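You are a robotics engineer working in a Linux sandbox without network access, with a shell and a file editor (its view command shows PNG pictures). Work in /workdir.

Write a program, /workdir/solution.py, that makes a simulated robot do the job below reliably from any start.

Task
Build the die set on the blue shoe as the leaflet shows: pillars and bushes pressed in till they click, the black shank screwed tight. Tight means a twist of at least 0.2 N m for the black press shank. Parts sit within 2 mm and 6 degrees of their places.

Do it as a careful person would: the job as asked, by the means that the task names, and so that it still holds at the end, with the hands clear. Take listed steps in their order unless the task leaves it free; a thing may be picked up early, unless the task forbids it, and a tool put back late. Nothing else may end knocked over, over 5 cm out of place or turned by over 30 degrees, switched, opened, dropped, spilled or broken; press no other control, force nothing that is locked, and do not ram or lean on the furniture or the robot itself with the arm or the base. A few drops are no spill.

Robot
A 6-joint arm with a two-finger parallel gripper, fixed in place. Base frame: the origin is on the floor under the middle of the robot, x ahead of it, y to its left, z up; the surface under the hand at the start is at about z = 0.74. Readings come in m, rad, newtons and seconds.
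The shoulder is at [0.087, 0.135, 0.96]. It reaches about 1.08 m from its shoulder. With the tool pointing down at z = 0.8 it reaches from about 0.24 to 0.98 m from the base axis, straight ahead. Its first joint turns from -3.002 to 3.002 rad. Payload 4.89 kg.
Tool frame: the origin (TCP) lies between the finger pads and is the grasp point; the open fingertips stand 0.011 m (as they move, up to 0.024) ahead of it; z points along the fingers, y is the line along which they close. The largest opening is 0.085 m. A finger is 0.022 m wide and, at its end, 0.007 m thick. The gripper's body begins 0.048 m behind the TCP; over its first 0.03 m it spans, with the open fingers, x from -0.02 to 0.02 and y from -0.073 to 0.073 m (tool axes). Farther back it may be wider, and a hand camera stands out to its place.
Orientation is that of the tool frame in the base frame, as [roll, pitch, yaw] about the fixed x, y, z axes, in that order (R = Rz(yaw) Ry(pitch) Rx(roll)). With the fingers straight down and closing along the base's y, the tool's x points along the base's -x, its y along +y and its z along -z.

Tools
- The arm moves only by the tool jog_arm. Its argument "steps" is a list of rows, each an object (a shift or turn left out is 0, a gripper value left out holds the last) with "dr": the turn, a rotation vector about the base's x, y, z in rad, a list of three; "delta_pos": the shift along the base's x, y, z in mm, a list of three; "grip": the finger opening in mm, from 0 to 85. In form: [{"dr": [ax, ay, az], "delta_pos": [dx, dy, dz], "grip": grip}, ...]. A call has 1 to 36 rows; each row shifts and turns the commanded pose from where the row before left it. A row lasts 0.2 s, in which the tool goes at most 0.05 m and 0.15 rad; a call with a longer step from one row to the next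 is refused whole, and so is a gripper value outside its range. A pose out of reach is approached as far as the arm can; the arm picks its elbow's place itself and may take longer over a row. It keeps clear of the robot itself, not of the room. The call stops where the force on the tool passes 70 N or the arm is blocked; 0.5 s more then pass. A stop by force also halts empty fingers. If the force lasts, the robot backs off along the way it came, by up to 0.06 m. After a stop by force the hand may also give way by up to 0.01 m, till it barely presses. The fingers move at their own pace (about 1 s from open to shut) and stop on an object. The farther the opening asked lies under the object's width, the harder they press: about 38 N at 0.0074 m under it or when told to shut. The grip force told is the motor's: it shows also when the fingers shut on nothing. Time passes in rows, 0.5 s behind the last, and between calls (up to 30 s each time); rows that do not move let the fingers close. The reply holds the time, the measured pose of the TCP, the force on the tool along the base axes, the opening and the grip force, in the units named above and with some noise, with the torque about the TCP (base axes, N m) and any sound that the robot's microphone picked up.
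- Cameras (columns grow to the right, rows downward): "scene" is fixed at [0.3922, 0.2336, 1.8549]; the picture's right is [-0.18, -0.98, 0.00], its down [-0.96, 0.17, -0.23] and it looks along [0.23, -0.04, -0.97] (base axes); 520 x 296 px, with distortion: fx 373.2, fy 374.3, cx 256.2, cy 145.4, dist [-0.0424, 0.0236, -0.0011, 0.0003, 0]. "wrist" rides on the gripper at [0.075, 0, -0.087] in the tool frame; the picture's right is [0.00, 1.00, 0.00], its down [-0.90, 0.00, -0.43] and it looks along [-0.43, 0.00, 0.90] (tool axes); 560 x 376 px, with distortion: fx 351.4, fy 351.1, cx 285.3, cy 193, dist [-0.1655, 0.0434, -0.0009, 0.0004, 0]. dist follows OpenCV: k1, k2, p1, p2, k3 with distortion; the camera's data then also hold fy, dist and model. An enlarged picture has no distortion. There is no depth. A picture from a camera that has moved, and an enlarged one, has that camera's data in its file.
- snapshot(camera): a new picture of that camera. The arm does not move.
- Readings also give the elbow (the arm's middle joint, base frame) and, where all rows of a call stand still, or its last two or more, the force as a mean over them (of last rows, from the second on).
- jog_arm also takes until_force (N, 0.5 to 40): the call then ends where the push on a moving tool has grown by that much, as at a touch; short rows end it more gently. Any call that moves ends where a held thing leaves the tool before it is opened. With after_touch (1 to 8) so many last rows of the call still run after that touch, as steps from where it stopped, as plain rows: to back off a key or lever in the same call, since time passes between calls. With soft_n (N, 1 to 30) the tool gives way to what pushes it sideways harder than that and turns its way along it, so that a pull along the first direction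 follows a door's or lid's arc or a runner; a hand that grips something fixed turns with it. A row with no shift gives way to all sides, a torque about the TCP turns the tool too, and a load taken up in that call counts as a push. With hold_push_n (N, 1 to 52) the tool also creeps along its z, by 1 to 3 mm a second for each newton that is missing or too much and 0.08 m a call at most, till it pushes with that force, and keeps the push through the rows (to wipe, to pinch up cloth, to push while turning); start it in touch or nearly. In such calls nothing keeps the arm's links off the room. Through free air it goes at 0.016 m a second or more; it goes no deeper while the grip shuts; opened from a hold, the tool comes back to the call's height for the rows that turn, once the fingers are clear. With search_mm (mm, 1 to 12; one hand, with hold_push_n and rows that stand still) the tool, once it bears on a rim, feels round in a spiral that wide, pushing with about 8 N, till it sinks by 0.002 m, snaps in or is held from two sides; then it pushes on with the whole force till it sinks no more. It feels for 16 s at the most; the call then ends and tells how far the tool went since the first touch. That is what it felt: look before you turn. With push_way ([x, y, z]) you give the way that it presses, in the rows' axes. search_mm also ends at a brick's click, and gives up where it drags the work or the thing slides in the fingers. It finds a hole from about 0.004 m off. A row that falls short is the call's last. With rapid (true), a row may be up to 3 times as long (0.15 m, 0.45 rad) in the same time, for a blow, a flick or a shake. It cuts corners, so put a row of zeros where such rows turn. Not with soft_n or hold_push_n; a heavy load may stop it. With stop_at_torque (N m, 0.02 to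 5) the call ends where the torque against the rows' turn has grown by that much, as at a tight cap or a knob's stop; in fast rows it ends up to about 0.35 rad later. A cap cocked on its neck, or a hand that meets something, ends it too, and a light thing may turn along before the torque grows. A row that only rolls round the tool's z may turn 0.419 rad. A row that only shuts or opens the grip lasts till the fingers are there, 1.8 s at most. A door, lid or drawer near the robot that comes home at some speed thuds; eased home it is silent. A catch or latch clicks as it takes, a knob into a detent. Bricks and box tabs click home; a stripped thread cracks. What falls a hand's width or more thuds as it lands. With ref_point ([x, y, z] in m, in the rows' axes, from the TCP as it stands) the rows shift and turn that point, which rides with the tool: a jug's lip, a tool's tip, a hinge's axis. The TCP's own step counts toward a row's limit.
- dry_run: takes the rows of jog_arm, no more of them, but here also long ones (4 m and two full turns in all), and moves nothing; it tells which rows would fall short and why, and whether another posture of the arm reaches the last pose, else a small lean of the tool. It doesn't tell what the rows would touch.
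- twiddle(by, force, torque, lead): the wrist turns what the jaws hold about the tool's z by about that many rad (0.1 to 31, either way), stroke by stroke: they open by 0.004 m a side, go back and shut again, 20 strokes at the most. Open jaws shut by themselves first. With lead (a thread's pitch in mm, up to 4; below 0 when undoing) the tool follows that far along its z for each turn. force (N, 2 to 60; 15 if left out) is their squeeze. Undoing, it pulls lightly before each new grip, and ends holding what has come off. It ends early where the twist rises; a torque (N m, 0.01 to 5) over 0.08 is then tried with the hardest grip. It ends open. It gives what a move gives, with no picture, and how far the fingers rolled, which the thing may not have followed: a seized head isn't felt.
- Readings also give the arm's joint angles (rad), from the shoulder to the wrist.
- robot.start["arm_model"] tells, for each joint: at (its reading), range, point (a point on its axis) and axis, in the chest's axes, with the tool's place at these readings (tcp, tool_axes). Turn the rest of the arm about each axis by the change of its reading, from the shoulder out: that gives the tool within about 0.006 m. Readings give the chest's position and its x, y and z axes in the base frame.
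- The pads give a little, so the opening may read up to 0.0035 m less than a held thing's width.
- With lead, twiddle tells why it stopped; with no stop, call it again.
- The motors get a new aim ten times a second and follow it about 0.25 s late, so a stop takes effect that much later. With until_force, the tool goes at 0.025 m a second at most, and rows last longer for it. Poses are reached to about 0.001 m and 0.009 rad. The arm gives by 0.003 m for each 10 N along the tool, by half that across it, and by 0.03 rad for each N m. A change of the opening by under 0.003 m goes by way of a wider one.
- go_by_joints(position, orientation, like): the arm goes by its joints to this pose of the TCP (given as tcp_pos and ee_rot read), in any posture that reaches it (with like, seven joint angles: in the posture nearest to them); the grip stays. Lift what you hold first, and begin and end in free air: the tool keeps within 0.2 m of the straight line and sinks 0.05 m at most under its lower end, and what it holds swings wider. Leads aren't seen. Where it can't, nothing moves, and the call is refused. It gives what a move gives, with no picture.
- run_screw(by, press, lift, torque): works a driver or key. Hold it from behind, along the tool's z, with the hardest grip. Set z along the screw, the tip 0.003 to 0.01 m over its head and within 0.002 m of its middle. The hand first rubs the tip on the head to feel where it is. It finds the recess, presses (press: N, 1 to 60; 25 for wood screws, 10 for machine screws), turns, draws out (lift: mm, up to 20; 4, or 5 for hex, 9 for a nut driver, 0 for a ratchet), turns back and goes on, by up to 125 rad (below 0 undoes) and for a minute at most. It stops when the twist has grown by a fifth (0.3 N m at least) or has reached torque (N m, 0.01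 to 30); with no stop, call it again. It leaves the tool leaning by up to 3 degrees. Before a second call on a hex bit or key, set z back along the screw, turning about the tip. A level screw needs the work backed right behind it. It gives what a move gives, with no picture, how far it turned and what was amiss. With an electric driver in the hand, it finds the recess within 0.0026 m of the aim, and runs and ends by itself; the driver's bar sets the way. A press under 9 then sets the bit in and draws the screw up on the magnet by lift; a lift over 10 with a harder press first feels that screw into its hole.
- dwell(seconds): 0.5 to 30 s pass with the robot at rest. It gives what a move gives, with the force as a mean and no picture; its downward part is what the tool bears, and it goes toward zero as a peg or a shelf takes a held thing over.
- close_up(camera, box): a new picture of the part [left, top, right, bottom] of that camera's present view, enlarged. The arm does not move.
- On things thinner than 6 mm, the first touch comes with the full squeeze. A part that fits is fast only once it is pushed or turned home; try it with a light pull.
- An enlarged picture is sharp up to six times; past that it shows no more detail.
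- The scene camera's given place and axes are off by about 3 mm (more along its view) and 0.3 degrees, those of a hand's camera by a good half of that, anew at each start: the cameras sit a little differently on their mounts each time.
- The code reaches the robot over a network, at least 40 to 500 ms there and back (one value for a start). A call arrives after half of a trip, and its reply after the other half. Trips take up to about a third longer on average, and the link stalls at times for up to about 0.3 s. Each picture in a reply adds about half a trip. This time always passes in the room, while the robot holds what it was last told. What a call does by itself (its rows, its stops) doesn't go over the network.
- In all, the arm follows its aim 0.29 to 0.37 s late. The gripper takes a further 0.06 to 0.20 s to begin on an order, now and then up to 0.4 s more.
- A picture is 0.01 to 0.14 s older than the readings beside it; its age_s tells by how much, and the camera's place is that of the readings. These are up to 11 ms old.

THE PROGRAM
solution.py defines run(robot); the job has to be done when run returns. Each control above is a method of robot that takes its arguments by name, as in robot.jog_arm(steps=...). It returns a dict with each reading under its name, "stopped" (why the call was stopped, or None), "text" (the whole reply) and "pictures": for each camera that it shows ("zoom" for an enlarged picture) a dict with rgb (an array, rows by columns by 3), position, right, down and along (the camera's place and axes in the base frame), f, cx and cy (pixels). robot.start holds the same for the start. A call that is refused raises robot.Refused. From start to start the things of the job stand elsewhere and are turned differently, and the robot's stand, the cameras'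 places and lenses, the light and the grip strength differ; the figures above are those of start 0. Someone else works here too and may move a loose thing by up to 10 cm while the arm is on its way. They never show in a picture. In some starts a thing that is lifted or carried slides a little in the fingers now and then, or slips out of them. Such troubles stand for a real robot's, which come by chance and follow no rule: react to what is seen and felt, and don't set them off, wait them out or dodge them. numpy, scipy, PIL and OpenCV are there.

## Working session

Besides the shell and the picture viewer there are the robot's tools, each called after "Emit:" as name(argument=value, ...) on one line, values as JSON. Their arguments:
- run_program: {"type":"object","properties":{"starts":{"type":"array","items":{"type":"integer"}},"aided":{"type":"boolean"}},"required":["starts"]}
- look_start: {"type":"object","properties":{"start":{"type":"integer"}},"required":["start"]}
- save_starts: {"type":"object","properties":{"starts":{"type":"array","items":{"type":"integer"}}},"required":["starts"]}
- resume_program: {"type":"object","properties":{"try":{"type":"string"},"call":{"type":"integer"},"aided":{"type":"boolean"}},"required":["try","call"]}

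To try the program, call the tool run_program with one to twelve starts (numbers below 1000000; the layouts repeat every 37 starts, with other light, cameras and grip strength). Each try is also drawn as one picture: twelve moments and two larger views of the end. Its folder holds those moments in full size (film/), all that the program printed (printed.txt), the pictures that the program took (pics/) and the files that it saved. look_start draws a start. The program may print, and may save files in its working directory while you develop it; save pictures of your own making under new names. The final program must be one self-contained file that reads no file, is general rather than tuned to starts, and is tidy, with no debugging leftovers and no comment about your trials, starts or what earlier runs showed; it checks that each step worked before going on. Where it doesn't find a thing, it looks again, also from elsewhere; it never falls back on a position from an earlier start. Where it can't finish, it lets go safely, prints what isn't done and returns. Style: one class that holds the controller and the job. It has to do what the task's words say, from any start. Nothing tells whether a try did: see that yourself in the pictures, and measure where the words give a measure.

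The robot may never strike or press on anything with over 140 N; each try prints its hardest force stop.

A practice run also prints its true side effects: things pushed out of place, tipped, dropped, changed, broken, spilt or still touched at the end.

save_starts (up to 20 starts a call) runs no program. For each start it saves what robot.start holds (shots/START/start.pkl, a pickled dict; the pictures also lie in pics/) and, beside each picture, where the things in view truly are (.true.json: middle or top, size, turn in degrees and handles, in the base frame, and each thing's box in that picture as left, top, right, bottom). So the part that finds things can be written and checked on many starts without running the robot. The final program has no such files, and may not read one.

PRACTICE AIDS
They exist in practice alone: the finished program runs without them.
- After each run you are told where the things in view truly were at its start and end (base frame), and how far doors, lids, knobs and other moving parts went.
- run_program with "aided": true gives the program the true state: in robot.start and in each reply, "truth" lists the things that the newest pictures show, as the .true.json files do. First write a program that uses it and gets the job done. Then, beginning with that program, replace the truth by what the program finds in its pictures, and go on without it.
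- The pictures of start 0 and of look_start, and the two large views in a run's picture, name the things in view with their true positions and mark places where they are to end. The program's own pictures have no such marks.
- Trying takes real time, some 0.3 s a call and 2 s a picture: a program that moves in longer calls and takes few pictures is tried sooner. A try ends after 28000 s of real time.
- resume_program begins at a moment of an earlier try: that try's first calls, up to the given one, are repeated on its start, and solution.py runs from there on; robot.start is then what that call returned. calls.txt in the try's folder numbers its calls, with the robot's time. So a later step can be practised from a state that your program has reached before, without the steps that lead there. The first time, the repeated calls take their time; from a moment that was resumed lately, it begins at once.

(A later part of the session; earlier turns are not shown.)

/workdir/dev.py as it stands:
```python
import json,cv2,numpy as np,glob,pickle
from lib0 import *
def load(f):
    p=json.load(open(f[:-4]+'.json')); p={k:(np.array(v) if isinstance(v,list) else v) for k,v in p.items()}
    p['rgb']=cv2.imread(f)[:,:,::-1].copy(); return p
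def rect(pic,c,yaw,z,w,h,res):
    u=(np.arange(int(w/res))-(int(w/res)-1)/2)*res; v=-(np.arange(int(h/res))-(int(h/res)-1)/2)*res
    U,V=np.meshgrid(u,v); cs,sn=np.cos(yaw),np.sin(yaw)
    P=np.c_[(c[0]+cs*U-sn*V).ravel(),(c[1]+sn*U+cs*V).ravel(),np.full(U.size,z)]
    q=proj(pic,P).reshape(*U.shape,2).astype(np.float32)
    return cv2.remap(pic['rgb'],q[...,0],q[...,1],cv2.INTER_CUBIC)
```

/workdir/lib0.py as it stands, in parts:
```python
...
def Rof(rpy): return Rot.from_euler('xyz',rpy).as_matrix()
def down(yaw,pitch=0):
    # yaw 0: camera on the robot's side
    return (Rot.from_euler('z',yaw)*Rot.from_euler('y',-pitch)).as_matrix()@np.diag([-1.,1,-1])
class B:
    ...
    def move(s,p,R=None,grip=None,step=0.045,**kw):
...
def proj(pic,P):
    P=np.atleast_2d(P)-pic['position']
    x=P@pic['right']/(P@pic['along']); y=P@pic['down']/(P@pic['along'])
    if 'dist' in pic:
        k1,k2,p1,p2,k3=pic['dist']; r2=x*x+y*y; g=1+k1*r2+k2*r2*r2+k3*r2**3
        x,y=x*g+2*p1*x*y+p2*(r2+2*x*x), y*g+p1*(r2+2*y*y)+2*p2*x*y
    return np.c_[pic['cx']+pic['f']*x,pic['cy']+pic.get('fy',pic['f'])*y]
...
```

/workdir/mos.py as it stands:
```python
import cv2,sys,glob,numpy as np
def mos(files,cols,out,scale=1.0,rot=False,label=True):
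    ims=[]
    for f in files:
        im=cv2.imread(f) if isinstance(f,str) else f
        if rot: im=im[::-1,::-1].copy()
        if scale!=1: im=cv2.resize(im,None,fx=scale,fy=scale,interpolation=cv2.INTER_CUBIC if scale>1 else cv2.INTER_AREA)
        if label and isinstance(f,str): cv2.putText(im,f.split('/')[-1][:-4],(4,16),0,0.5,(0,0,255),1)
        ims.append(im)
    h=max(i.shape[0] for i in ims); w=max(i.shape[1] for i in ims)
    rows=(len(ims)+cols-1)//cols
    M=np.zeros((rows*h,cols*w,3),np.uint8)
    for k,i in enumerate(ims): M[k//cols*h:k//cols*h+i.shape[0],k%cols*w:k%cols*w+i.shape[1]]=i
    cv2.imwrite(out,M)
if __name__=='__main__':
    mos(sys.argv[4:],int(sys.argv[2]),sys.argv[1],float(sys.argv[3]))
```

View /workdir/v/scene1.png

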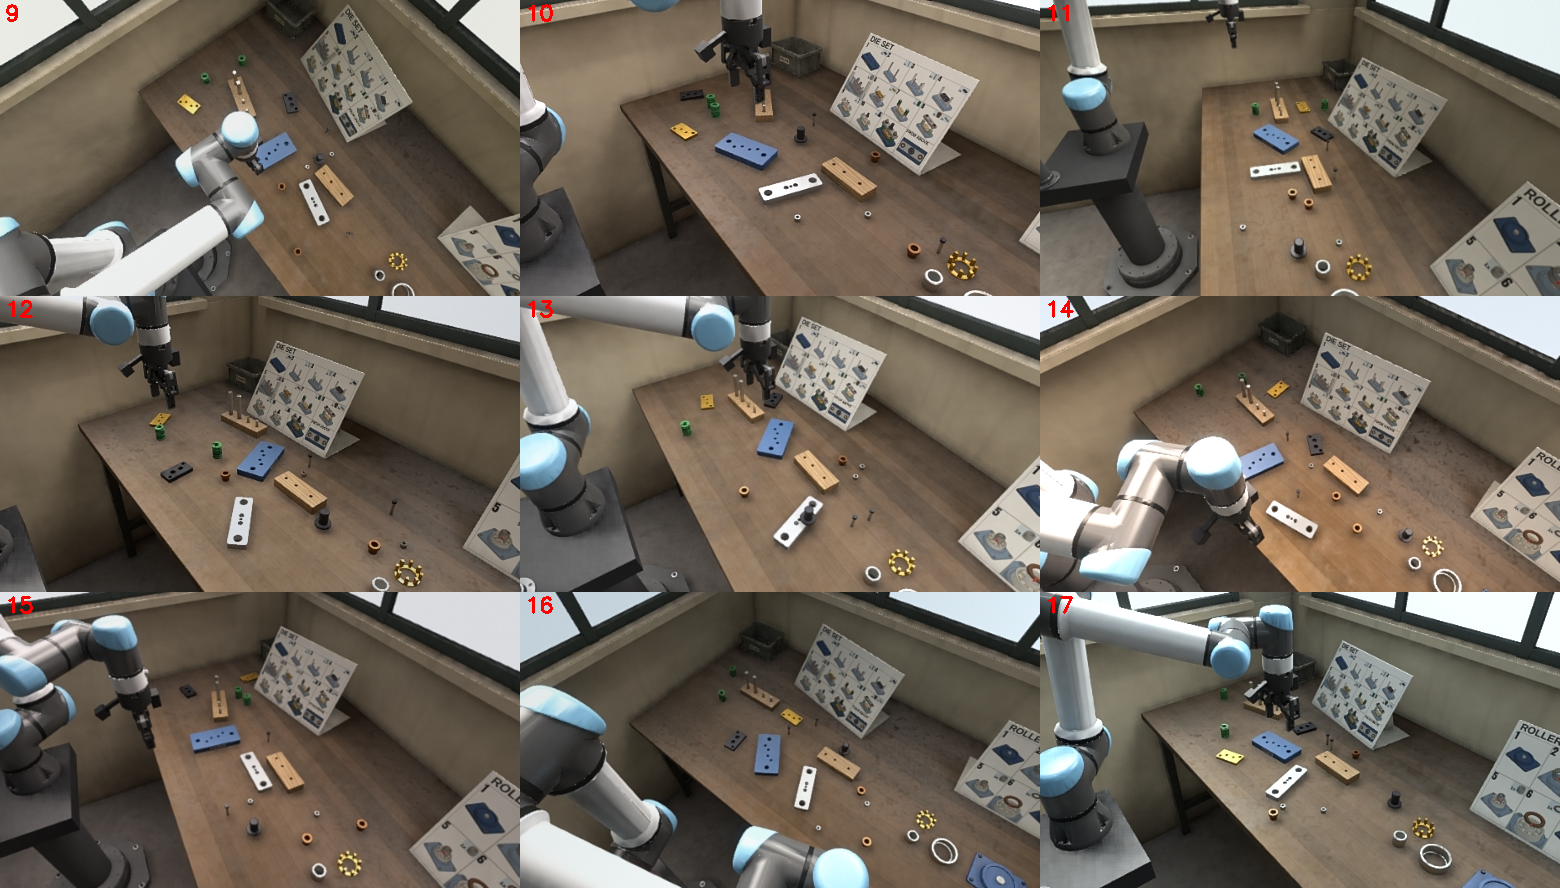

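```bash
cd /workdir; cat lib0.py > solution.py; cat >> solution.py <<'E'
def run(robot):
    b=B(robot)
    def sh(tag,r):
        e=Rot.from_matrix(Rof(r['ee_rot'])@b.R.T).as_rotvec()
        print(tag,r['clock'],np.round((np.array(r['tcp_pos'])-b.p)*1000,1),np.round(e*1000),r['force'],r['opening'],r['stopped'])
    sh('mv',b.move([0.55,0.33,0.9]))
    for i in range(2): sh('dw',robot.dwell(seconds=0.5))
    sh('zero',robot.jog_arm(steps=[{}]))
    for d in (0.2,0.2,0.2,0.5,-0.3,-0.3,-1):
        sh('x%g'%d,b.move(b.p+[d/1000,0,0]))
    sh('mv',b.move([0.68,0.33,0.9],down(1.0)))
    sh('dw',robot.dwell(seconds=1))
    for g in (0,16,30,50,85):
        b.move([0.68,0.33,0.775],grip=g); robot.jog_arm(steps=[{'grip':g}])
        r=robot.jog_arm(steps=[{'delta_pos':[0,0,-2]}]*15,until_force=3)
        print(g,r['tcp_pos'],r['force'],r['opening'],r['stopped'])
        r=robot.jog_arm(steps=[{},{}]); print('  ',r['tcp_pos'],r['force'])
        if g==0:
            print(r['text'])
            for k in range(3):
                r=robot.jog_arm(steps=[{'delta_pos':[0,0,-2]},{},{}]); print('  ',r['tcp_pos'],r['force'],r['moment'])
        b.p=np.array(r['tcp_pos'])
    b.move([0.6,0.1,0.95],down(np.pi/2))
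    s=robot.snapshot(camera='scene')['pictures']['scene']
    for R in (down(np.pi/2),down(0),down(-0.9)):
        b.move([0.62,0.1,0.95],R)
        u,v=proj(s,[0.62,0.1,1.04])[0]
        robot.close_up(camera='scene',box=[u-80,v-45,u+80,v+45])
E
```

```text
(no output)
```

Emit:
run_program(starts=[11])

```text
start 11: the program ran to its end; ended at 60 s after 44 calls; force stops 0; side effects: none; picture: runs/005_start11/film.png
truly, at the start (base frame, m): blue die shoe middle [0.676, -0.055, 0.751], turned -58.0 degrees; steel dowel middle [0.732, 0.135, 0.772], turned -94.0 degrees; steel dowel middle [0.73, 0.091, 0.772], turned -94.0 degrees; black die plate middle [0.869, -0.064, 0.747], turned 117.0 degrees; brass stripper plate middle [0.851, 0.171, 0.746], turned 89.0 degrees; aluminium top shoe middle [0.637, -0.243, 0.749], turned -3.0 degrees; round die insert middle [0.501, -0.456, 0.747], turned 31.0 degrees; green die spring middle [0.95, 0.138, 0.765], turned 24.0 degrees; headed punch middle [0.824, -0.328, 0.765], turned 156.0 degrees; round die insert middle [0.746, -0.569, 0.747], turned -124.0 degrees; green die spring middle [0.628, 0.175, 0.765], turned -97.0 degrees; headed punch middle [0.855, -0.168, 0.765], turned 76.0 degrees; guide pillar middle [0.738, 0.227, 0.806], turned -94.0 degrees; guide pillar middle [0.735, 0.181, 0.806], turned -94.0 degrees; bronze guide bush middle [0.667, -0.372, 0.753], turned 7.0 degrees; bronze guide bush middle [0.704, -0.424, 0.753], turned 36.0 degrees
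truly, at the end (base frame, m): blue die shoe middle [0.676, -0.055, 0.751], turned -58.0 degrees; steel dowel middle [0.732, 0.135, 0.772], turned -94.0 degrees; steel dowel middle [0.73, 0.091, 0.772], turned -94.0 degrees; black die plate middle [0.869, -0.064, 0.747], turned 117.0 degrees; brass stripper plate middle [0.851, 0.171, 0.746], turned 89.0 degrees; aluminium top shoe middle [0.637, -0.243, 0.749], turned -3.0 degrees; round die insert middle [0.501, -0.456, 0.747], turned 31.0 degrees; green die spring middle [0.95, 0.138, 0.765], turned 24.0 degrees; headed punch middle [0.824, -0.328, 0.765], turned 156.0 degrees; round die insert middle [0.746, -0.569, 0.747], turned -124.0 degrees; green die spring middle [0.628, 0.175, 0.765], turned -97.0 degrees; headed punch middle [0.855, -0.168, 0.765], turned 76.0 degrees; guide pillar middle [0.738, 0.227, 0.806], turned -94.0 degrees; guide pillar middle [0.735, 0.181, 0.806], turned -94.0 degrees; bronze guide bush middle [0.667, -0.372, 0.753], turned 7.0 degrees; bronze guide bush middle [0.704, -0.424, 0.753], turned 36.0 degrees
0.7] [0. 0. 0.] [0.1, -0.5, 0.4] 0.085 None
x0.2 6.3 [ 0.  -0.1  0.8] [0. 0. 0.] [0.2, -0.6, -0.1] 0.085 None
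x0.2 7.4 [-0.2 -0.1  0.7] [0. 0. 0.] [-0.8, 0.1, 0.3] 0.085 None
x0.2 8.5 [ 0.2 -0.5 -0.1] [0. 0. 0.] [-0.5, -0.1, -0.1] 0.085 None
x0.5 9.7 [0.  0.3 0.1] [0. 0. 0.] [0.5, -0.1, 0.0] 0.085 None
x-0.3 10.8 [0.3 0.3 0.1] [0. 0. 0.] [0.6, 0.2, 0.7] 0.085 None
x-0.3 11.9 [0.6 0.3 0.1] [0. 0. 0.] [-0.3, 0.0, 0.7] 0.085 None
x-1 13.0 [ 0.4 -0.4 -0.3] [0. 0. 0.] [-0.5, -0.6, 0.3] 0.085 None
mv 15.6 [-1.   0.8  0.8] [-2.  4. -1.] [-0.3, -0.2, 0.9] 0.085 None
dw 17.2 [-1.1  1.   0.9] [-3.  3. -1.] [0.5, -0.5, 0.4] 0.085 None
0 [0.6796, 0.3303, 0.7639] [0.6, 0.3, 0.5] 0.0 stopped in row 8: the force on the tool changed by as much as was asked; the commanded pose now lies on the row's line, as far along as the tool got
   [0.6797, 0.3303, 0.7639] [-0.2, -0.2, -0.2]
clock: 22.9
tcp_pos: [0.6797, 0.3303, 0.7639]
ee_rot: [3.139, -0.002, -2.143]
force: [-0.2, -0.2, -0.2]
mean force: [0.15, 0.01, 0.13]
moment: [0.01, 0.0, 0.01]
opening: 0.0
grip_force: 30.2
joint angles: [0.297, 0.77, 0.0, 1.524, 2.29, 1.571, -0.7]
elbow: [0.3396, 0.0923, 1.2674]
joints allow a turn about the tool's z of: [3.665, -2.269]
chest position: [-0.0, -0.0, 0.96]
chest axes: [[1.0, 0.0, 0.0], [0.0, 1.0, 0.0], [0.0, 0.0, 1.0]]
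   [0.6797, 0.3303, 0.7639] [-1.3, -0.5, 4.9] [-0.03, -0.01, 0.03]
   [0.6797, 0.3303, 0.7638] [-5.7, -1.4, 9.5] [0.02, 0.06, 0.04]
   [0.6797, 0.3303, 0.7638] [-7.1, -1.1, 13.2] [0.03, 0.15, -0.02]
16 [0.6804, 0.3299, 0.7642] [0.1, -0.6, 1.1] 0.0159 stopped in row 5: the force on the tool changed by as much as was asked; the commanded pose now lies on the row's line, as far along as the tool got
   [0.6804, 0.33, 0.7642] [-0.7, -0.5, -0.2]
30 [0.6797, 0.3299, 0.7635] [-1.0, -0.2, 0.4] 0.0299 stopped in row 8: the force on the tool changed by as much as was asked; the commanded pose now lies on the row's line, as far along as the tool got
   [0.6798, 0.33, 0.7635] [0.1, -0.1, -0.1]
50 [0.6802, 0.3297, 0.7608] [0.8, -0.6, 0.4] 0.0499 stopped in row 9: the force on the tool changed by as much as was asked; the commanded pose now lies on the row's line, as far along as the tool got
   [0.6802, 0.3297, 0.7608] [-0.6, -0.1, 0.0]
85 [0.6805, 0.3306, 0.7509] [0.4, -0.5, 0.1] 0.0854 stopped in row 14: the force on the tool changed by as much as was asked; the commanded pose now lies on the row's line, as far along as the tool got
   [0.6804, 0.3306, 0.7509] [0.6, -0.6, 0.8]
```

```bash
cd /workdir; cat runs/005*/printed.txt; python3 mos.py v/a.png 2 1.6 runs/005*/pics/*zoom.png
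```

```text
mv 1.7 [0.2 0.  0.7] [-2.  0. -0.] [-0.1, 0.3, -0.2] 0.085 None
dw 2.9 [ 0.2 -0.1  0.8] [0. 0. 0.] [0.3, 0.4, -0.1] 0.085 None
dw 4.2 [ 0.2 -0.1  0.8] [0. 0. 0.] [0.3, 0.7, -0.1] 0.085 None
zero 5.2 [ 0.2 -0.1  0.7] [0. 0. 0.] [0.1, -0.5, 0.4] 0.085 None
x0.2 6.3 [ 0.  -0.1  0.8] [0. 0. 0.] [0.2, -0.6, -0.1] 0.085 None
x0.2 7.4 [-0.2 -0.1  0.7] [0. 0. 0.] [-0.8, 0.1, 0.3] 0.085 None
x0.2 8.5 [ 0.2 -0.5 -0.1] [0. 0. 0.] [-0.5, -0.1, -0.1] 0.085 None
x0.5 9.7 [0.  0.3 0.1] [0. 0. 0.] [0.5, -0.1, 0.0] 0.085 None
x-0.3 10.8 [0.3 0.3 0.1] [0. 0. 0.] [0.6, 0.2, 0.7] 0.085 None
x-0.3 11.9 [0.6 0.3 0.1] [0. 0. 0.] [-0.3, 0.0, 0.7] 0.085 None
x-1 13.0 [ 0.4 -0.4 -0.3] [0. 0. 0.] [-0.5, -0.6, 0.3] 0.085 None
mv 15.6 [-1.   0.8  0.8] [-2.  4. -1.] [-0.3, -0.2, 0.9] 0.085 None
dw 17.2 [-1.1  1.   0.9] [-3.  3. -1.] [0.5, -0.5, 0.4] 0.085 None
0 [0.6796, 0.3303, 0.7639] [0.6, 0.3, 0.5] 0.0 stopped in row 8: the force on the tool changed by as much as was asked; the commanded pose now lies on the row's line, as far along as the tool got
   [0.6797, 0.3303, 0.7639] [-0.2, -0.2, -0.2]
clock: 22.9
tcp_pos: [0.6797, 0.3303, 0.7639]
ee_rot: [3.139, -0.002, -2.143]
force: [-0.2, -0.2, -0.2]
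mean force: [0.15, 0.01, 0.13]
moment: [0.01, 0.0, 0.01]
opening: 0.0
grip_force: 30.2
joint angles: [0.297, 0.77, 0.0, 1.524, 2.29, 1.571, -0.7]
elbow: [0.3396, 0.0923, 1.2674]
joints allow a turn about the tool's z of: [3.665, -2.269]
chest position: [-0.0, -0.0, 0.96]
chest axes: [[1.0, 0.0, 0.0], [0.0, 1.0, 0.0], [0.0, 0.0, 1.0]]
   [0.6797, 0.3303, 0.7639] [-1.3, -0.5, 4.9] [-0.03, -0.01, 0.03]
   [0.6797, 0.3303, 0.7638] [-5.7, -1.4, 9.5] [0.02, 0.06, 0.04]
   [0.6797, 0.3303, 0.7638] [-7.1, -1.1, 13.2] [0.03, 0.15, -0.02]
16 [0.6804, 0.3299, 0.7642] [0.1, -0.6, 1.1] 0.0159 stopped in row 5: the force on the tool changed by as much as was asked; the commanded pose now lies on the row's line, as far along as the tool got
   [0.6804, 0.33, 0.7642] [-0.7, -0.5, -0.2]
30 [0.6797, 0.3299, 0.7635] [-1.0, -0.2, 0.4] 0.0299 stopped in row 8: the force on the tool changed by as much as was asked; the commanded pose now lies on the row's line, as far along as the tool got
   [0.6798, 0.33, 0.7635] [0.1, -0.1, -0.1]
50 [0.6802, 0.3297, 0.7608] [0.8, -0.6, 0.4] 0.0499 stopped in row 9: the force on the tool changed by as much as was asked; the commanded pose now lies on the row's line, as far along as the tool got
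   [0.6802, 0.3297, 0.7608] [-0.6, -0.1, 0.0]
85 [0.6805, 0.3306, 0.7509] [0.4, -0.5, 0.1] 0.0854 stopped in row 14: the force on the tool changed by as much as was asked; the commanded pose now lies on the row's line, as far along as the tool got
   [0.6804, 0.3306, 0.7509] [0.6, -0.6, 0.8]
```

View /workdir/v/a.png

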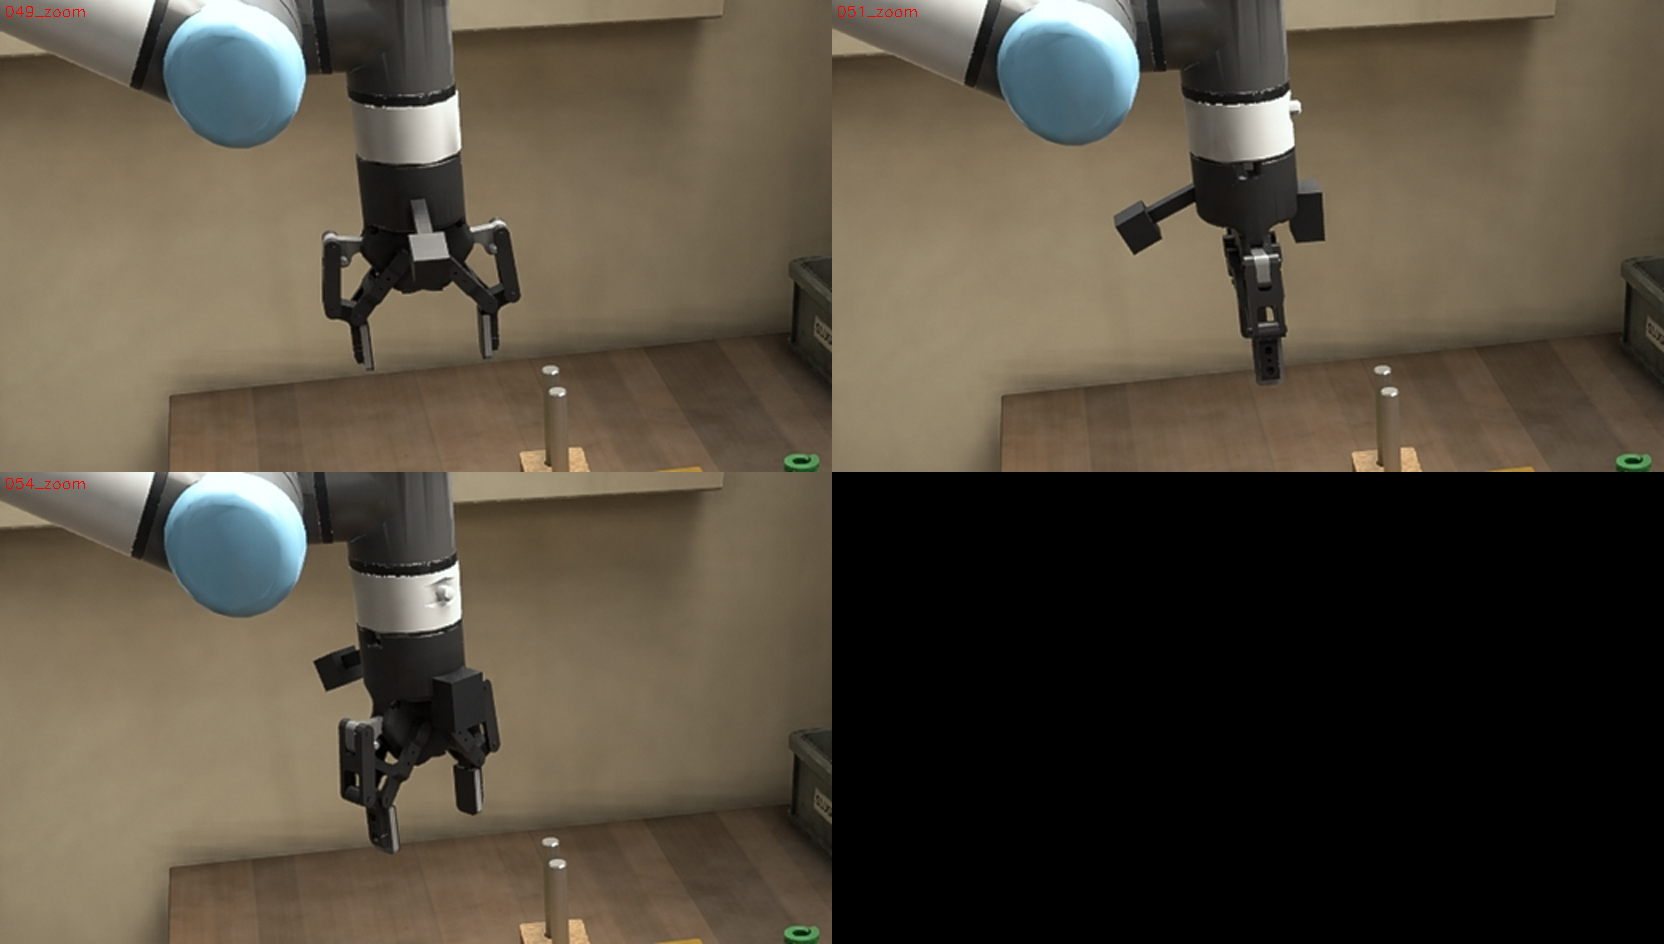

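```bash
cd /workdir; mkdir -p src; cat > src/a_head.py <<'E'
"""Builds the die set on the blue shoe, in the order of its leaflet.

Parts are found by matching edge models to the hand camera's pictures, measured again before each
grasp and in the fingers, and seated by feel. All lengths are in metres unless marked mm.
"""
from types import SimpleNamespace as Record

import cv2
import numpy as np
from scipy.spatial.transform import Rotation

MM = 0.001
UP = np.array([0.0, 0.0, 1.0])
TABLE = 0.74
E
cat > src/b_models.py <<'E'

# Shapes in mm, each standing on z = 0. A turned part has an outline of (radius, z) corners and the
# rims of its bore; a plate has a size, a corner radius and holes (x, y, radius, chamfer).
PILLAR_HOLES = ((-66, 0), (66, 0))
DOWEL_HOLES = ((-34, -14), (34, 14))
PUNCH_HOLES = ((-14, 0), (14, 0))
SHAPES = {
    'pillar': dict(outline=((7, 0), (8, 1), (8, 111), (7, 112))),
    'dowel': dict(outline=((4.2, 0), (5, 0.8), (5, 43.2), (4.2, 44))),
    'insert': dict(outline=((7.2, 0), (8, 0.8), (8, 13.2), (7.2, 14)), bore=(4.2, 0.6)),
    'spring': dict(outline=((15.5, 0), (15.5, 50)), bore=(8.5, 0)),
    'bush': dict(outline=((10, 0), (11, 1), (11, 16), (14, 16), (14, 25.5), (13.5, 26)), bore=(8.3, 0.8)),
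    'punch': dict(outline=((3.5, 0), (4, 0.5), (4, 43), (6.5, 43), (6.5, 49.5), (6, 50))),
    'shank': dict(outline=((4, 0), (4, 10), (22, 10), (22, 16), (12.5, 16), (12.5, 51), (10.5, 53))),
    'shoe': dict(size=(180, 90, 22), corner=6, holes=[(*p, 8.2, 1) for p in PILLAR_HOLES]
                 + [(*p, 5.2, 0.9) for p in DOWEL_HOLES] + [(*p, 5, 0.9) for p in PUNCH_HOLES]),
    'die': dict(size=(90, 50, 14), corner=3, holes=[(*p, 5.4, 1) for p in DOWEL_HOLES]
                + [(*p, 8.3, 0.9) for p in PUNCH_HOLES]),
    'stripper': dict(size=(90, 50, 12), corner=3, holes=[(*p, 5.4, 1) for p in DOWEL_HOLES]
                     + [(*p, 4.4, 0.9) for p in PUNCH_HOLES]),
    'top': dict(size=(172, 50, 18), corner=6, holes=[(*p, 11.2, 1) for p in PILLAR_HOLES]
                + [(*p, 6.8, 0.6) for p in PUNCH_HOLES] + [(0, 0, 4, 0.9)]),
    'rack': dict(size=(180, 60, 30), corner=3, holes=[]),
    'block': dict(size=(160, 60, 28), corner=3, holes=[]),
}
E
cat > src/c_geom.py <<'E'


def turn(vector):
    return Rotation.from_rotvec(vector).as_matrix()


def turn_of(matrix):
    return Rotation.from_matrix(matrix).as_rotvec()


def unit(vectors):
    return vectors / np.maximum(np.linalg.norm(vectors, axis=-1, keepdims=True), 1e-12)


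def pose(position=(0, 0, 0), rotation=np.eye(3)):
    matrix = np.eye(4)
    matrix[:3, :3], matrix[:3, 3] = rotation, position
    return matrix


def upright(x, y, z, yaw=0.0):
    return pose((x, y, z), turn(UP * yaw))


def yaw_of(frame):
    return np.arctan2(frame[1, 0], frame[0, 0])


def apply(frame, points):
    return np.asarray(points, float) @ frame[:3, :3].T + frame[:3, 3]


def solids(kind):
    """A shape as cylinders (radius, None, z0, z1) and boxes (half length, half width, z0, z1)."""
    shape = SHAPES[kind]
    if 'size' in shape:
        length, width, height = np.array(shape['size']) * MM
        return [(length / 2, width / 2, 0.0, height)]
    corners = np.array(shape['outline']) * MM
    return [(max(a[0], b[0]), None, a[1], b[1]) for a, b in zip(corners, corners[1:]) if b[1] > a[1]]


def height_of(kind):
    return max(solid[3] for solid in solids(kind))


def radius_of(kind):
    return max(np.hypot(solid[0], solid[1] or 0) for solid in solids(kind))


def distance_to(bodies, points):
    """Signed distance of each point from the nearest of the bodies, given as (frame, solids)."""
    nearest = np.full(points.shape[:-1], 1.0)
    for frame, pieces in bodies:
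        x, y, z = np.moveaxis((points - frame[:3, 3]) @ frame[:3, :3], -1, 0)
        for a, b, z0, z1 in pieces:
            gaps = [np.hypot(x, y) - a] if b is None else [np.abs(x) - a, np.abs(y) - b]
            gaps = np.array(gaps + [np.maximum(z0 - z, z - z1)])
            nearest = np.minimum(nearest, np.linalg.norm(np.maximum(gaps, 0), axis=0) + np.minimum(gaps.max(0), 0))
    return nearest


def hidden(bodies, points, eye, grow):
    """Which of the points the bodies, widened by grow, hide from the eye."""
    result = np.zeros(len(points), bool)
    for frame, pieces in bodies:
        start = (points - frame[:3, 3]) @ frame[:3, :3]
        way = (eye - points) @ frame[:3, :3] + 1e-12
        for a, b, z0, z1 in pieces:
            if z1 - z0 <= -2 * grow:
                continue
            slabs = [(2, z0 - grow, z1 + grow)]
            enter, leave = np.zeros(len(points)), np.ones(len(points))
            if b is None:
                square = (way[:, :2] ** 2).sum(1)
                middle = -(start[:, :2] * way[:, :2]).sum(1) / square
                half = middle ** 2 - ((start[:, :2] ** 2).sum(1) - (a + grow) ** 2) / square
                half = np.sqrt(np.maximum(half, 0))
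                enter, leave = np.maximum(enter, middle - half), np.minimum(leave, middle + half)
            else:
                slabs += [(0, -a - grow, a + grow), (1, -b - grow, b + grow)]
            for axis, low, high in slabs:
                ends = (np.array([[low], [high]]) - start[:, axis]) / way[:, axis]
                enter, leave = np.maximum(enter, ends.min(0)), np.minimum(leave, ends.max(0))
            result |= leave > enter
    return result


def ring(x, y, z, radius, spacing):
    """Points, tangents and outward normals of a level circle."""
    angles = np.linspace(0, 2 * np.pi, max(12, int(2 * np.pi * radius / spacing)), endpoint=False)
    outward = np.c_[np.cos(angles), np.sin(angles), 0 * angles]
    return (x, y, z) + radius * outward, np.cross(UP, outward), outward


def border(half_length, half_width, z, corner, spacing):
    """Points, tangents and outward normals along the straight sides of a level rectangle."""
    points, normals = [], []
    for axis, across, along in ((0, half_length, half_width), (1, half_width, half_length)):
        for side in (-1, 1):
            steps = np.linspace(corner - along, along - corner, max(3, int(2 * (along - corner) / spacing)))
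            normal = np.eye(3)[axis] * side
            points.append(normal * across + np.outer(steps, np.eye(3)[1 - axis]) + UP * z)
            normals.append(np.tile(normal, (len(steps), 1)))
    normals = np.vstack(normals)
    return np.vstack(points), np.cross(UP, normals), normals


def edges(kind, eye, spacing, fine):
    """Points and tangents of the edges that a shape shows to an eye in its own frame.

    Only a fine model tells the two edges of a chamfer apart.
    """
    shape, height, found = SHAPES[kind], height_of(kind), []

    def add(points, tangents, *normals):
        facing = np.max([(unit(eye - points) * normal).sum(1) for normal in normals], axis=0) > 0.03
        found.append((points[facing], tangents[facing]))

    if 'size' in shape:
        half_length, half_width, _, _ = solids(kind)[0]
        for z, face in ((height, UP), (0.0, -UP)):
            points, tangents, outward = border(half_length, half_width, z, shape['corner'] * MM, 2 * spacing)
            add(points, tangents, outward, face)
        holes = np.array(shape['holes']).reshape(-1, 4) * MM
    else:
        corners = np.array(((0, 0), *shape['outline'], (0, shape['outline'][-1][1]))) * MM
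        for before, (radius, z), after in zip(corners, corners[1:], corners[2:]):
            sides = np.array([(radius, z) - before, after - (radius, z)])
            if not fine and np.linalg.norm(sides, axis=1).min() < 1.6 * MM and abs(sides[:, 0]).min() > 0:
                continue
            points, tangents, outward = ring(0, 0, z, radius, spacing)
            add(points, tangents, *[outward * dz - UP * dr for dr, dz in unit(sides)])
            if sides[1, 0] == 0 and np.hypot(*eye[:2]) > 1.3 * radius:
                levels = np.arange(z + spacing / 2, after[1], spacing)
                for sign in (-1, 1):
                    angle = np.arctan2(eye[1], eye[0]) + sign * np.arccos(radius / np.hypot(*eye[:2]))
                    line = radius * np.array([np.cos(angle), np.sin(angle), 0]) + np.outer(levels, UP)
                    found.append((line, np.tile(UP, (len(line), 1))))
        holes = np.array([(0, 0, *shape['bore'])] if 'bore' in shape else []).reshape(-1, 4) * MM
    points, tangents = (np.vstack(column) for column in zip(*found))
    shown = ~hidden([(np.eye(4), solids(kind))], points, eye, -0.4 * MM)
    found = [(points[shown], tangents[shown])]
    for x, y, radius, chamfer in holes:
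        for z, face in ((height, UP), (0.0, -UP)):
            add(*ring(x, y, z, radius + (chamfer if fine else chamfer / 2), spacing)[:2], face)
            if fine and chamfer:
                points, tangents, outward = ring(x, y, z - face[2] * chamfer, radius, spacing)
                add(points, tangents, np.where(((eye - points) @ face > 0)[:, None], unit(face - outward), 0))
    return tuple(np.vstack(column) for column in zip(*found))


def thin_edges(image, blur):
    """Strength (0 to 1) and normal angle of the colour edges of an image, one pixel wide."""
    smooth = cv2.GaussianBlur(image, (0, 0), blur)
    gx, gy = (cv2.Sobel(smooth, cv2.CV_32F, *order, scale=1 / 8) for order in ((1, 0), (0, 1)))
    xx, yy, xy = (gx * gx).mean(2), (gy * gy).mean(2), (gx * gy).mean(2)
    size = np.sqrt((xx + yy + np.hypot(xx - yy, 2 * xy)) / 2)
    angle = np.arctan2(2 * xy, xx - yy) / 2
    v, u = np.indices(size.shape, dtype=np.float32)
    for sign in (-1, 1):
        beside = cv2.remap(size, u + sign * np.cos(angle), v + sign * np.sin(angle), cv2.INTER_LINEAR)
        u_peak = size >= beside if sign < 0 else u_peak & (size > beside)
    return np.where(u_peak, edge_strength(size), 0).astype(np.float32), angle


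def edge_strength(slope):
    return slope ** 2 / (slope ** 2 + 0.025 ** 2)


def edge_channels(strength, angle, slack):
    """For each of eight normal directions, how well an edge within slack pixels fits it."""
    channels = []
    for k in range(8):
        layer = strength * np.clip((np.cos(2 * angle - k * np.pi / 4) - 0.55) / 0.35, 0, 1).astype(np.float32)
        spread = layer
        for radius in range(1, int(2 * slack) + 1):
            disc = cv2.getStructuringElement(cv2.MORPH_ELLIPSE, (2 * radius + 1,) * 2)
            spread = np.maximum(spread, cv2.dilate(layer, disc) * np.float32(np.exp(-0.5 * (radius / slack) ** 2)))
        channels.append(spread)
    return np.array(channels)


def channel_of(normals):
    return np.round(np.arctan2(normals[:, 1], normals[:, 0]) / (np.pi / 8)).astype(int) % 8
E
cat > vis.py <<'E'
for _f in ('a_head','b_models','c_geom'): exec(open(f'/workdir/src/{_f}.py').read())
import json,glob,pickle
from scipy.optimize import least_squares
class V:
    def __init__(s): s.mount=np.zeros(6)
    def view(s,pic,screens=()):
        return Record(frame=pose(pic['position'],Rotation.from_matrix(np.c_[pic['right'],pic['down'],pic['along']]).as_matrix()),
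            focal=np.array([pic['f'],pic.get('fy',pic['f'])]),centre=np.array([pic['cx'],pic['cy']]),dist=pic.get('dist'),
            rgb=pic['rgb'],image=np.log(pic['rgb'].astype(np.float32)+25),screens=list(screens),cache={})
    def camera(s,view): return view.frame@pose(s.mount[:3],turn(s.mount[3:]))
    def project(s,view,points):
        cam=s.camera(view); local=(points-cam[:3,3])@cam[:3,:3]
        xy=local[...,:2]/np.maximum(local[...,2:],1e-3)
        if view.dist is not None:
            k1,k2,p1,p2,k3=view.dist; x,y=xy[...,0],xy[...,1]; r2=np.minimum(x*x+y*y,2); g=1+r2*(k1+r2*(k2+r2*k3))
            xy=np.stack([x*g+2*p1*x*y+p2*(r2+2*x*x),y*g+p1*(r2+2*y*y)+2*p2*x*y],-1)
        return xy*view.focal+view.centre
    def outline(s,view,kind,frame,others=()):
        eye=s.camera(view)[:3,3]
        scale=np.linalg.norm(eye-apply(frame,UP*height_of(kind)))/view.focal[0]
        P,T=edges(kind,apply(np.linalg.inv(frame),eye),max(4*scale,0.8*MM),scale<0.42*MM)
        W=apply(frame,P); uv=s.project(view,W)
        h,w=view.image.shape[:2]
        ok=(uv>3).all(1)&(uv<(w-4,h-4)).all(1)&~hidden(view.screens,W,eye,1*MM)&~hidden(others,W,eye,-0.3*MM)
        t=unit(s.project(view,W+T@frame[:3,:3].T*1e-4)-uv)
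        return Record(local=P[ok],pixels=uv[ok],normals=np.c_[-t[:,1],t[:,0]][ok],scale=scale,share=ok.mean())
    def profiles(s,view,o,reach):
        steps=np.arange(-reach-1.5,reach+1.6,0.5)
        if 'smooth' not in view.cache: view.cache['smooth']=cv2.GaussianBlur(view.image,(0,0),0.6)
        prof=0
        for side in (-1.5,0,1.5):
            q=(o.pixels+side*o.normals[:,::-1]*(1,-1))[:,None]+steps[:,None]*o.normals[:,None]
            prof=prof+cv2.remap(view.cache['smooth'],q.astype(np.float32),None,cv2.INTER_LINEAR,borderMode=cv2.BORDER_REPLICATE)/3
        slope=np.sqrt(((prof[:,2:]-prof[:,:-2])**2).mean(2))
        a,b,c=slope[:,:-2],slope[:,1:-1],slope[:,2:]
        peak=(b>=a)&(b>c)
        return steps[2:-2]+0.25*(a-c)/np.minimum(a-2*b+c,-1e-9)*peak, edge_strength(b)*peak
    def search(s,views,kind,place,grids,slack,others=()):
        n=len(grids); G=np.stack(np.meshgrid(*grids,indexing='ij'),-1).reshape(-1,n)
        tot=np.zeros(len(G)); cnt=0
        for view in views:
            o=s.outline(view,kind,place(np.zeros(n),view),others)
            if len(o.local)<8: continue
            px=float(np.clip(round(slack/o.scale*2)/2,1,4))
            if px not in view.cache: view.cache[px]=edge_channels(*thin_edges(view.image,0.8),px)
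            ch=view.cache[px]; k=channel_of(o.normals)
            J=np.stack([(s.project(view,apply(place(e*1e-4,view),o.local))-o.pixels)/1e-4 for e in np.eye(n)],-1)
            for i in range(len(k)):
                q=np.rint(o.pixels[i]+G@J[i].T).astype(int)
                tot+=ch[k[i],np.clip(q[:,1],0,ch.shape[1]-1),np.clip(q[:,0],0,ch.shape[2]-1)]
            cnt+=len(k)
        i=tot.argmax(); return G[i],tot[i]/max(cnt,1)
    def polish(s,items,place,x,prior,sigmas=(2.5,1.5,1.0,0.7),x0=None):
        # items: (view, kind, key, others)
        x=np.array(x,float); n=len(x); x0=x.copy() if x0 is None else x0
        for sg in sigmas:
            Js,D,Wt=[],[],[]
            for view,kind,key,others in items:
                o=s.outline(view,kind,place(x,key),others)
                if not len(o.local): continue
                Js.append(np.stack([((s.project(view,apply(place(x+e*1e-5,key),o.local))-o.pixels)*o.normals).sum(1)/1e-5 for e in np.eye(n)],-1))
                d,w=s.profiles(view,o,np.ceil(2.5*sg)); D.append(d); Wt.append(w)
            J,D,Wt=np.vstack(Js),np.vstack(D),np.vstack(Wt)
            dx=np.zeros(n); Pm=np.diag(1/np.array(prior)**2)
            for _ in range(6):
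                w=Wt*np.exp(-0.5*((D-(J@dx)[:,None])/sg)**2); tw=w.sum(1)+1e-9
                d=(w*D).sum(1)/tw; q=tw/(tw+0.15)*0.2
                dx=np.linalg.solve(J.T@(J*q[:,None])+Pm,J.T@(q*d)+Pm@(x0-x))
            x+=dx
        place(x,items[0][2])
        return x,w.max(1).mean()
    def draw(s,view,things,z=2):
        im=cv2.resize((255*(view.rgb[:,:,::-1]/255)**0.7).astype(np.uint8),None,fx=z,fy=z,interpolation=cv2.INTER_CUBIC)
        for kind,frame,*oth in things:
            for u,v in s.outline(view,kind,frame,*oth).pixels: cv2.circle(im,(int(((u+.5)*z-.5)*16),int(((v+.5)*z-.5)*16)),12,(0,0,255),-1,cv2.LINE_AA,4)
        return im
E
cat > t1.py <<'E'
from dev import load
from vis import *
from mos import mos
v=V(); d='runs/004_start0/pics/'
W=lambda n:v.view(load(d+n+'_zoom.png'))
S=[('shoe',('004','010'),(0.595,0.167,-104)),('top',('015','020'),(0.562,-0.197,115)),('die',('025','030'),(0.756,0.198,11)),('stripper',('035','040'),(0.484,0.395,42))]
items=[];x0=[0]*6
for i,(k,ns,(x,y,a)) in enumerate(S):
    for n in ns:
        w=W(n); items.append((w,k,i,()))
    x0+=[x,y,np.radians(a)]
def place(x,i):
    v.mount=x[:6].copy(); return upright(x[6+3*i],x[7+3*i],TABLE,x[8+3*i])
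x0=np.array(x0,float); x0[2]=0.002
x,sc=v.polish(items,place,x0,[.002]*3+[.003]*3+[.0003,.0003,.005]*4,sigmas=(8,6,4,3,2.5,1.5,1,.7,.7))
print(np.round((x-x0)*1000,2),sc,v.mount); np.save('mount0.npy',v.mount)
mos([v.draw(w,[(k,place(x,i))],1.6) for w,k,i,_ in items],2,'v/a.png')
E
python3 t1.py
```

```text
[ 1.31  1.47  1.16 -3.82 -0.45 -1.47  0.11  0.51  2.09  0.37 -0.16 -5.94
 -0.37 -0.08 -1.67 -0.17 -0.3  -0.79] 0.7280363907531066 [ 0.00130933  0.00146816  0.00316376 -0.00381641 -0.00044791 -0.00146597]
```

View /workdir/v/a.png

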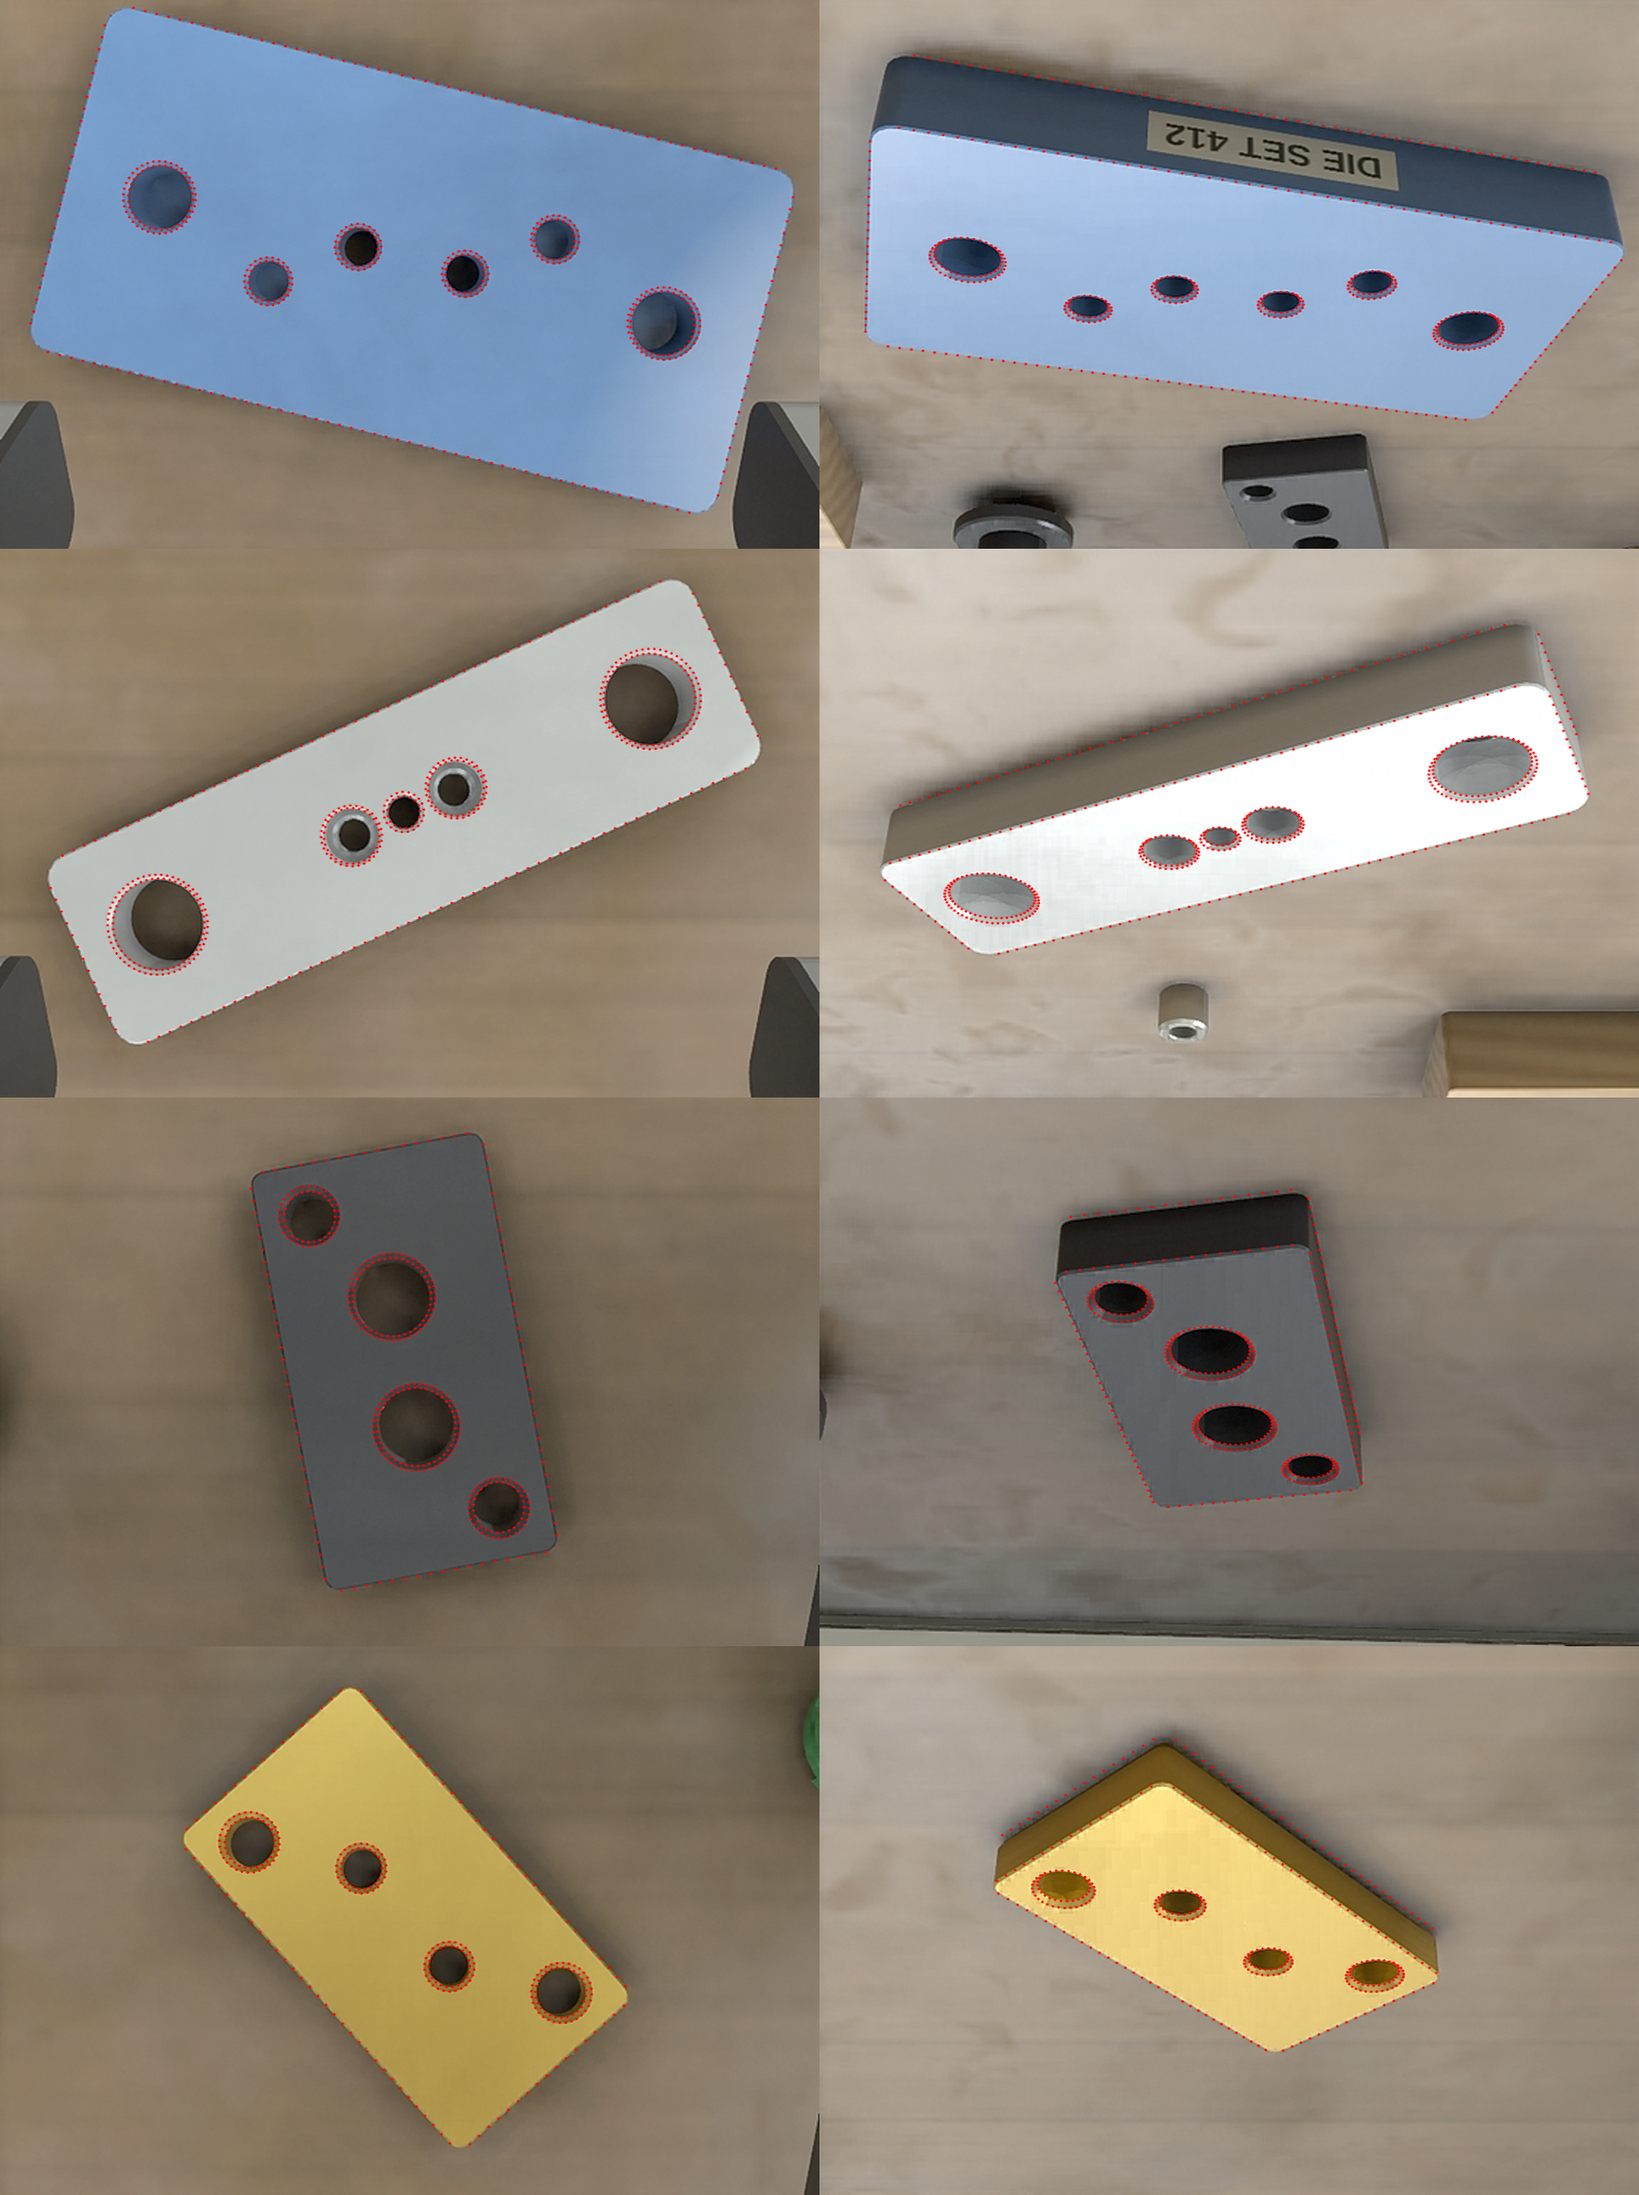

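```bash
cd /workdir; cat > t2.py <<'E'
from dev import load
from vis import *
from mos import mos
v=V(); v.mount=np.load('mount0.npy'); d='runs/004_start0/pics/'
W=lambda n:v.view(load(d+n+'_zoom.png'))
S=[('bush',('045','050'),(0.575,0.024)),('insert',('055','060'),(0.675,-0.21)),('punch',('065','070'),(0.472,0.042)),('spring',('075','080'),(0.444,0.497)),('shank',('085','090'),(0.758,0.088))]
ims=[]
for k,ns,(x,y) in S:
    ws=[W(n) for n in ns]
    g=np.arange(-8,8.1,.5)*MM
    pl=lambda p,key:upright(x+p[0],y+p[1],TABLE)
    p,sc=v.search(ws[:1],k,pl,[g,g],0.4*MM)
    p2,s2=v.polish([(w,k,0,()) for w in ws[:1]],pl,p,[.002,.002])
    print(k,p,sc,p2,s2)
    ims+=[v.draw(w,[(k,pl(p2,0))],1.5)[:,150:-150] for w in ws]
mos(ims,4,'v/a.png')
E
python3 t2.py
```

```text
bush [0. 0.] 0.616215425519607 [0.00031724 0.00017339] 0.35695278918573803
insert [0.0005 0.0005] 0.8371946862674652 [0.00055788 0.00032451] 0.7415187871731422
punch [0. 0.] 0.8696430775584006 [-2.67185841e-05 -8.62801845e-05] 0.58430490036816
spring [0.0005 0.0005] 0.770432414732562 [0.0006836  0.00046127] 0.5890791383961009
shank [0.007  0.0005] 0.6312325281206141 [0.00722423 0.00030776] 0.588296949689712
```

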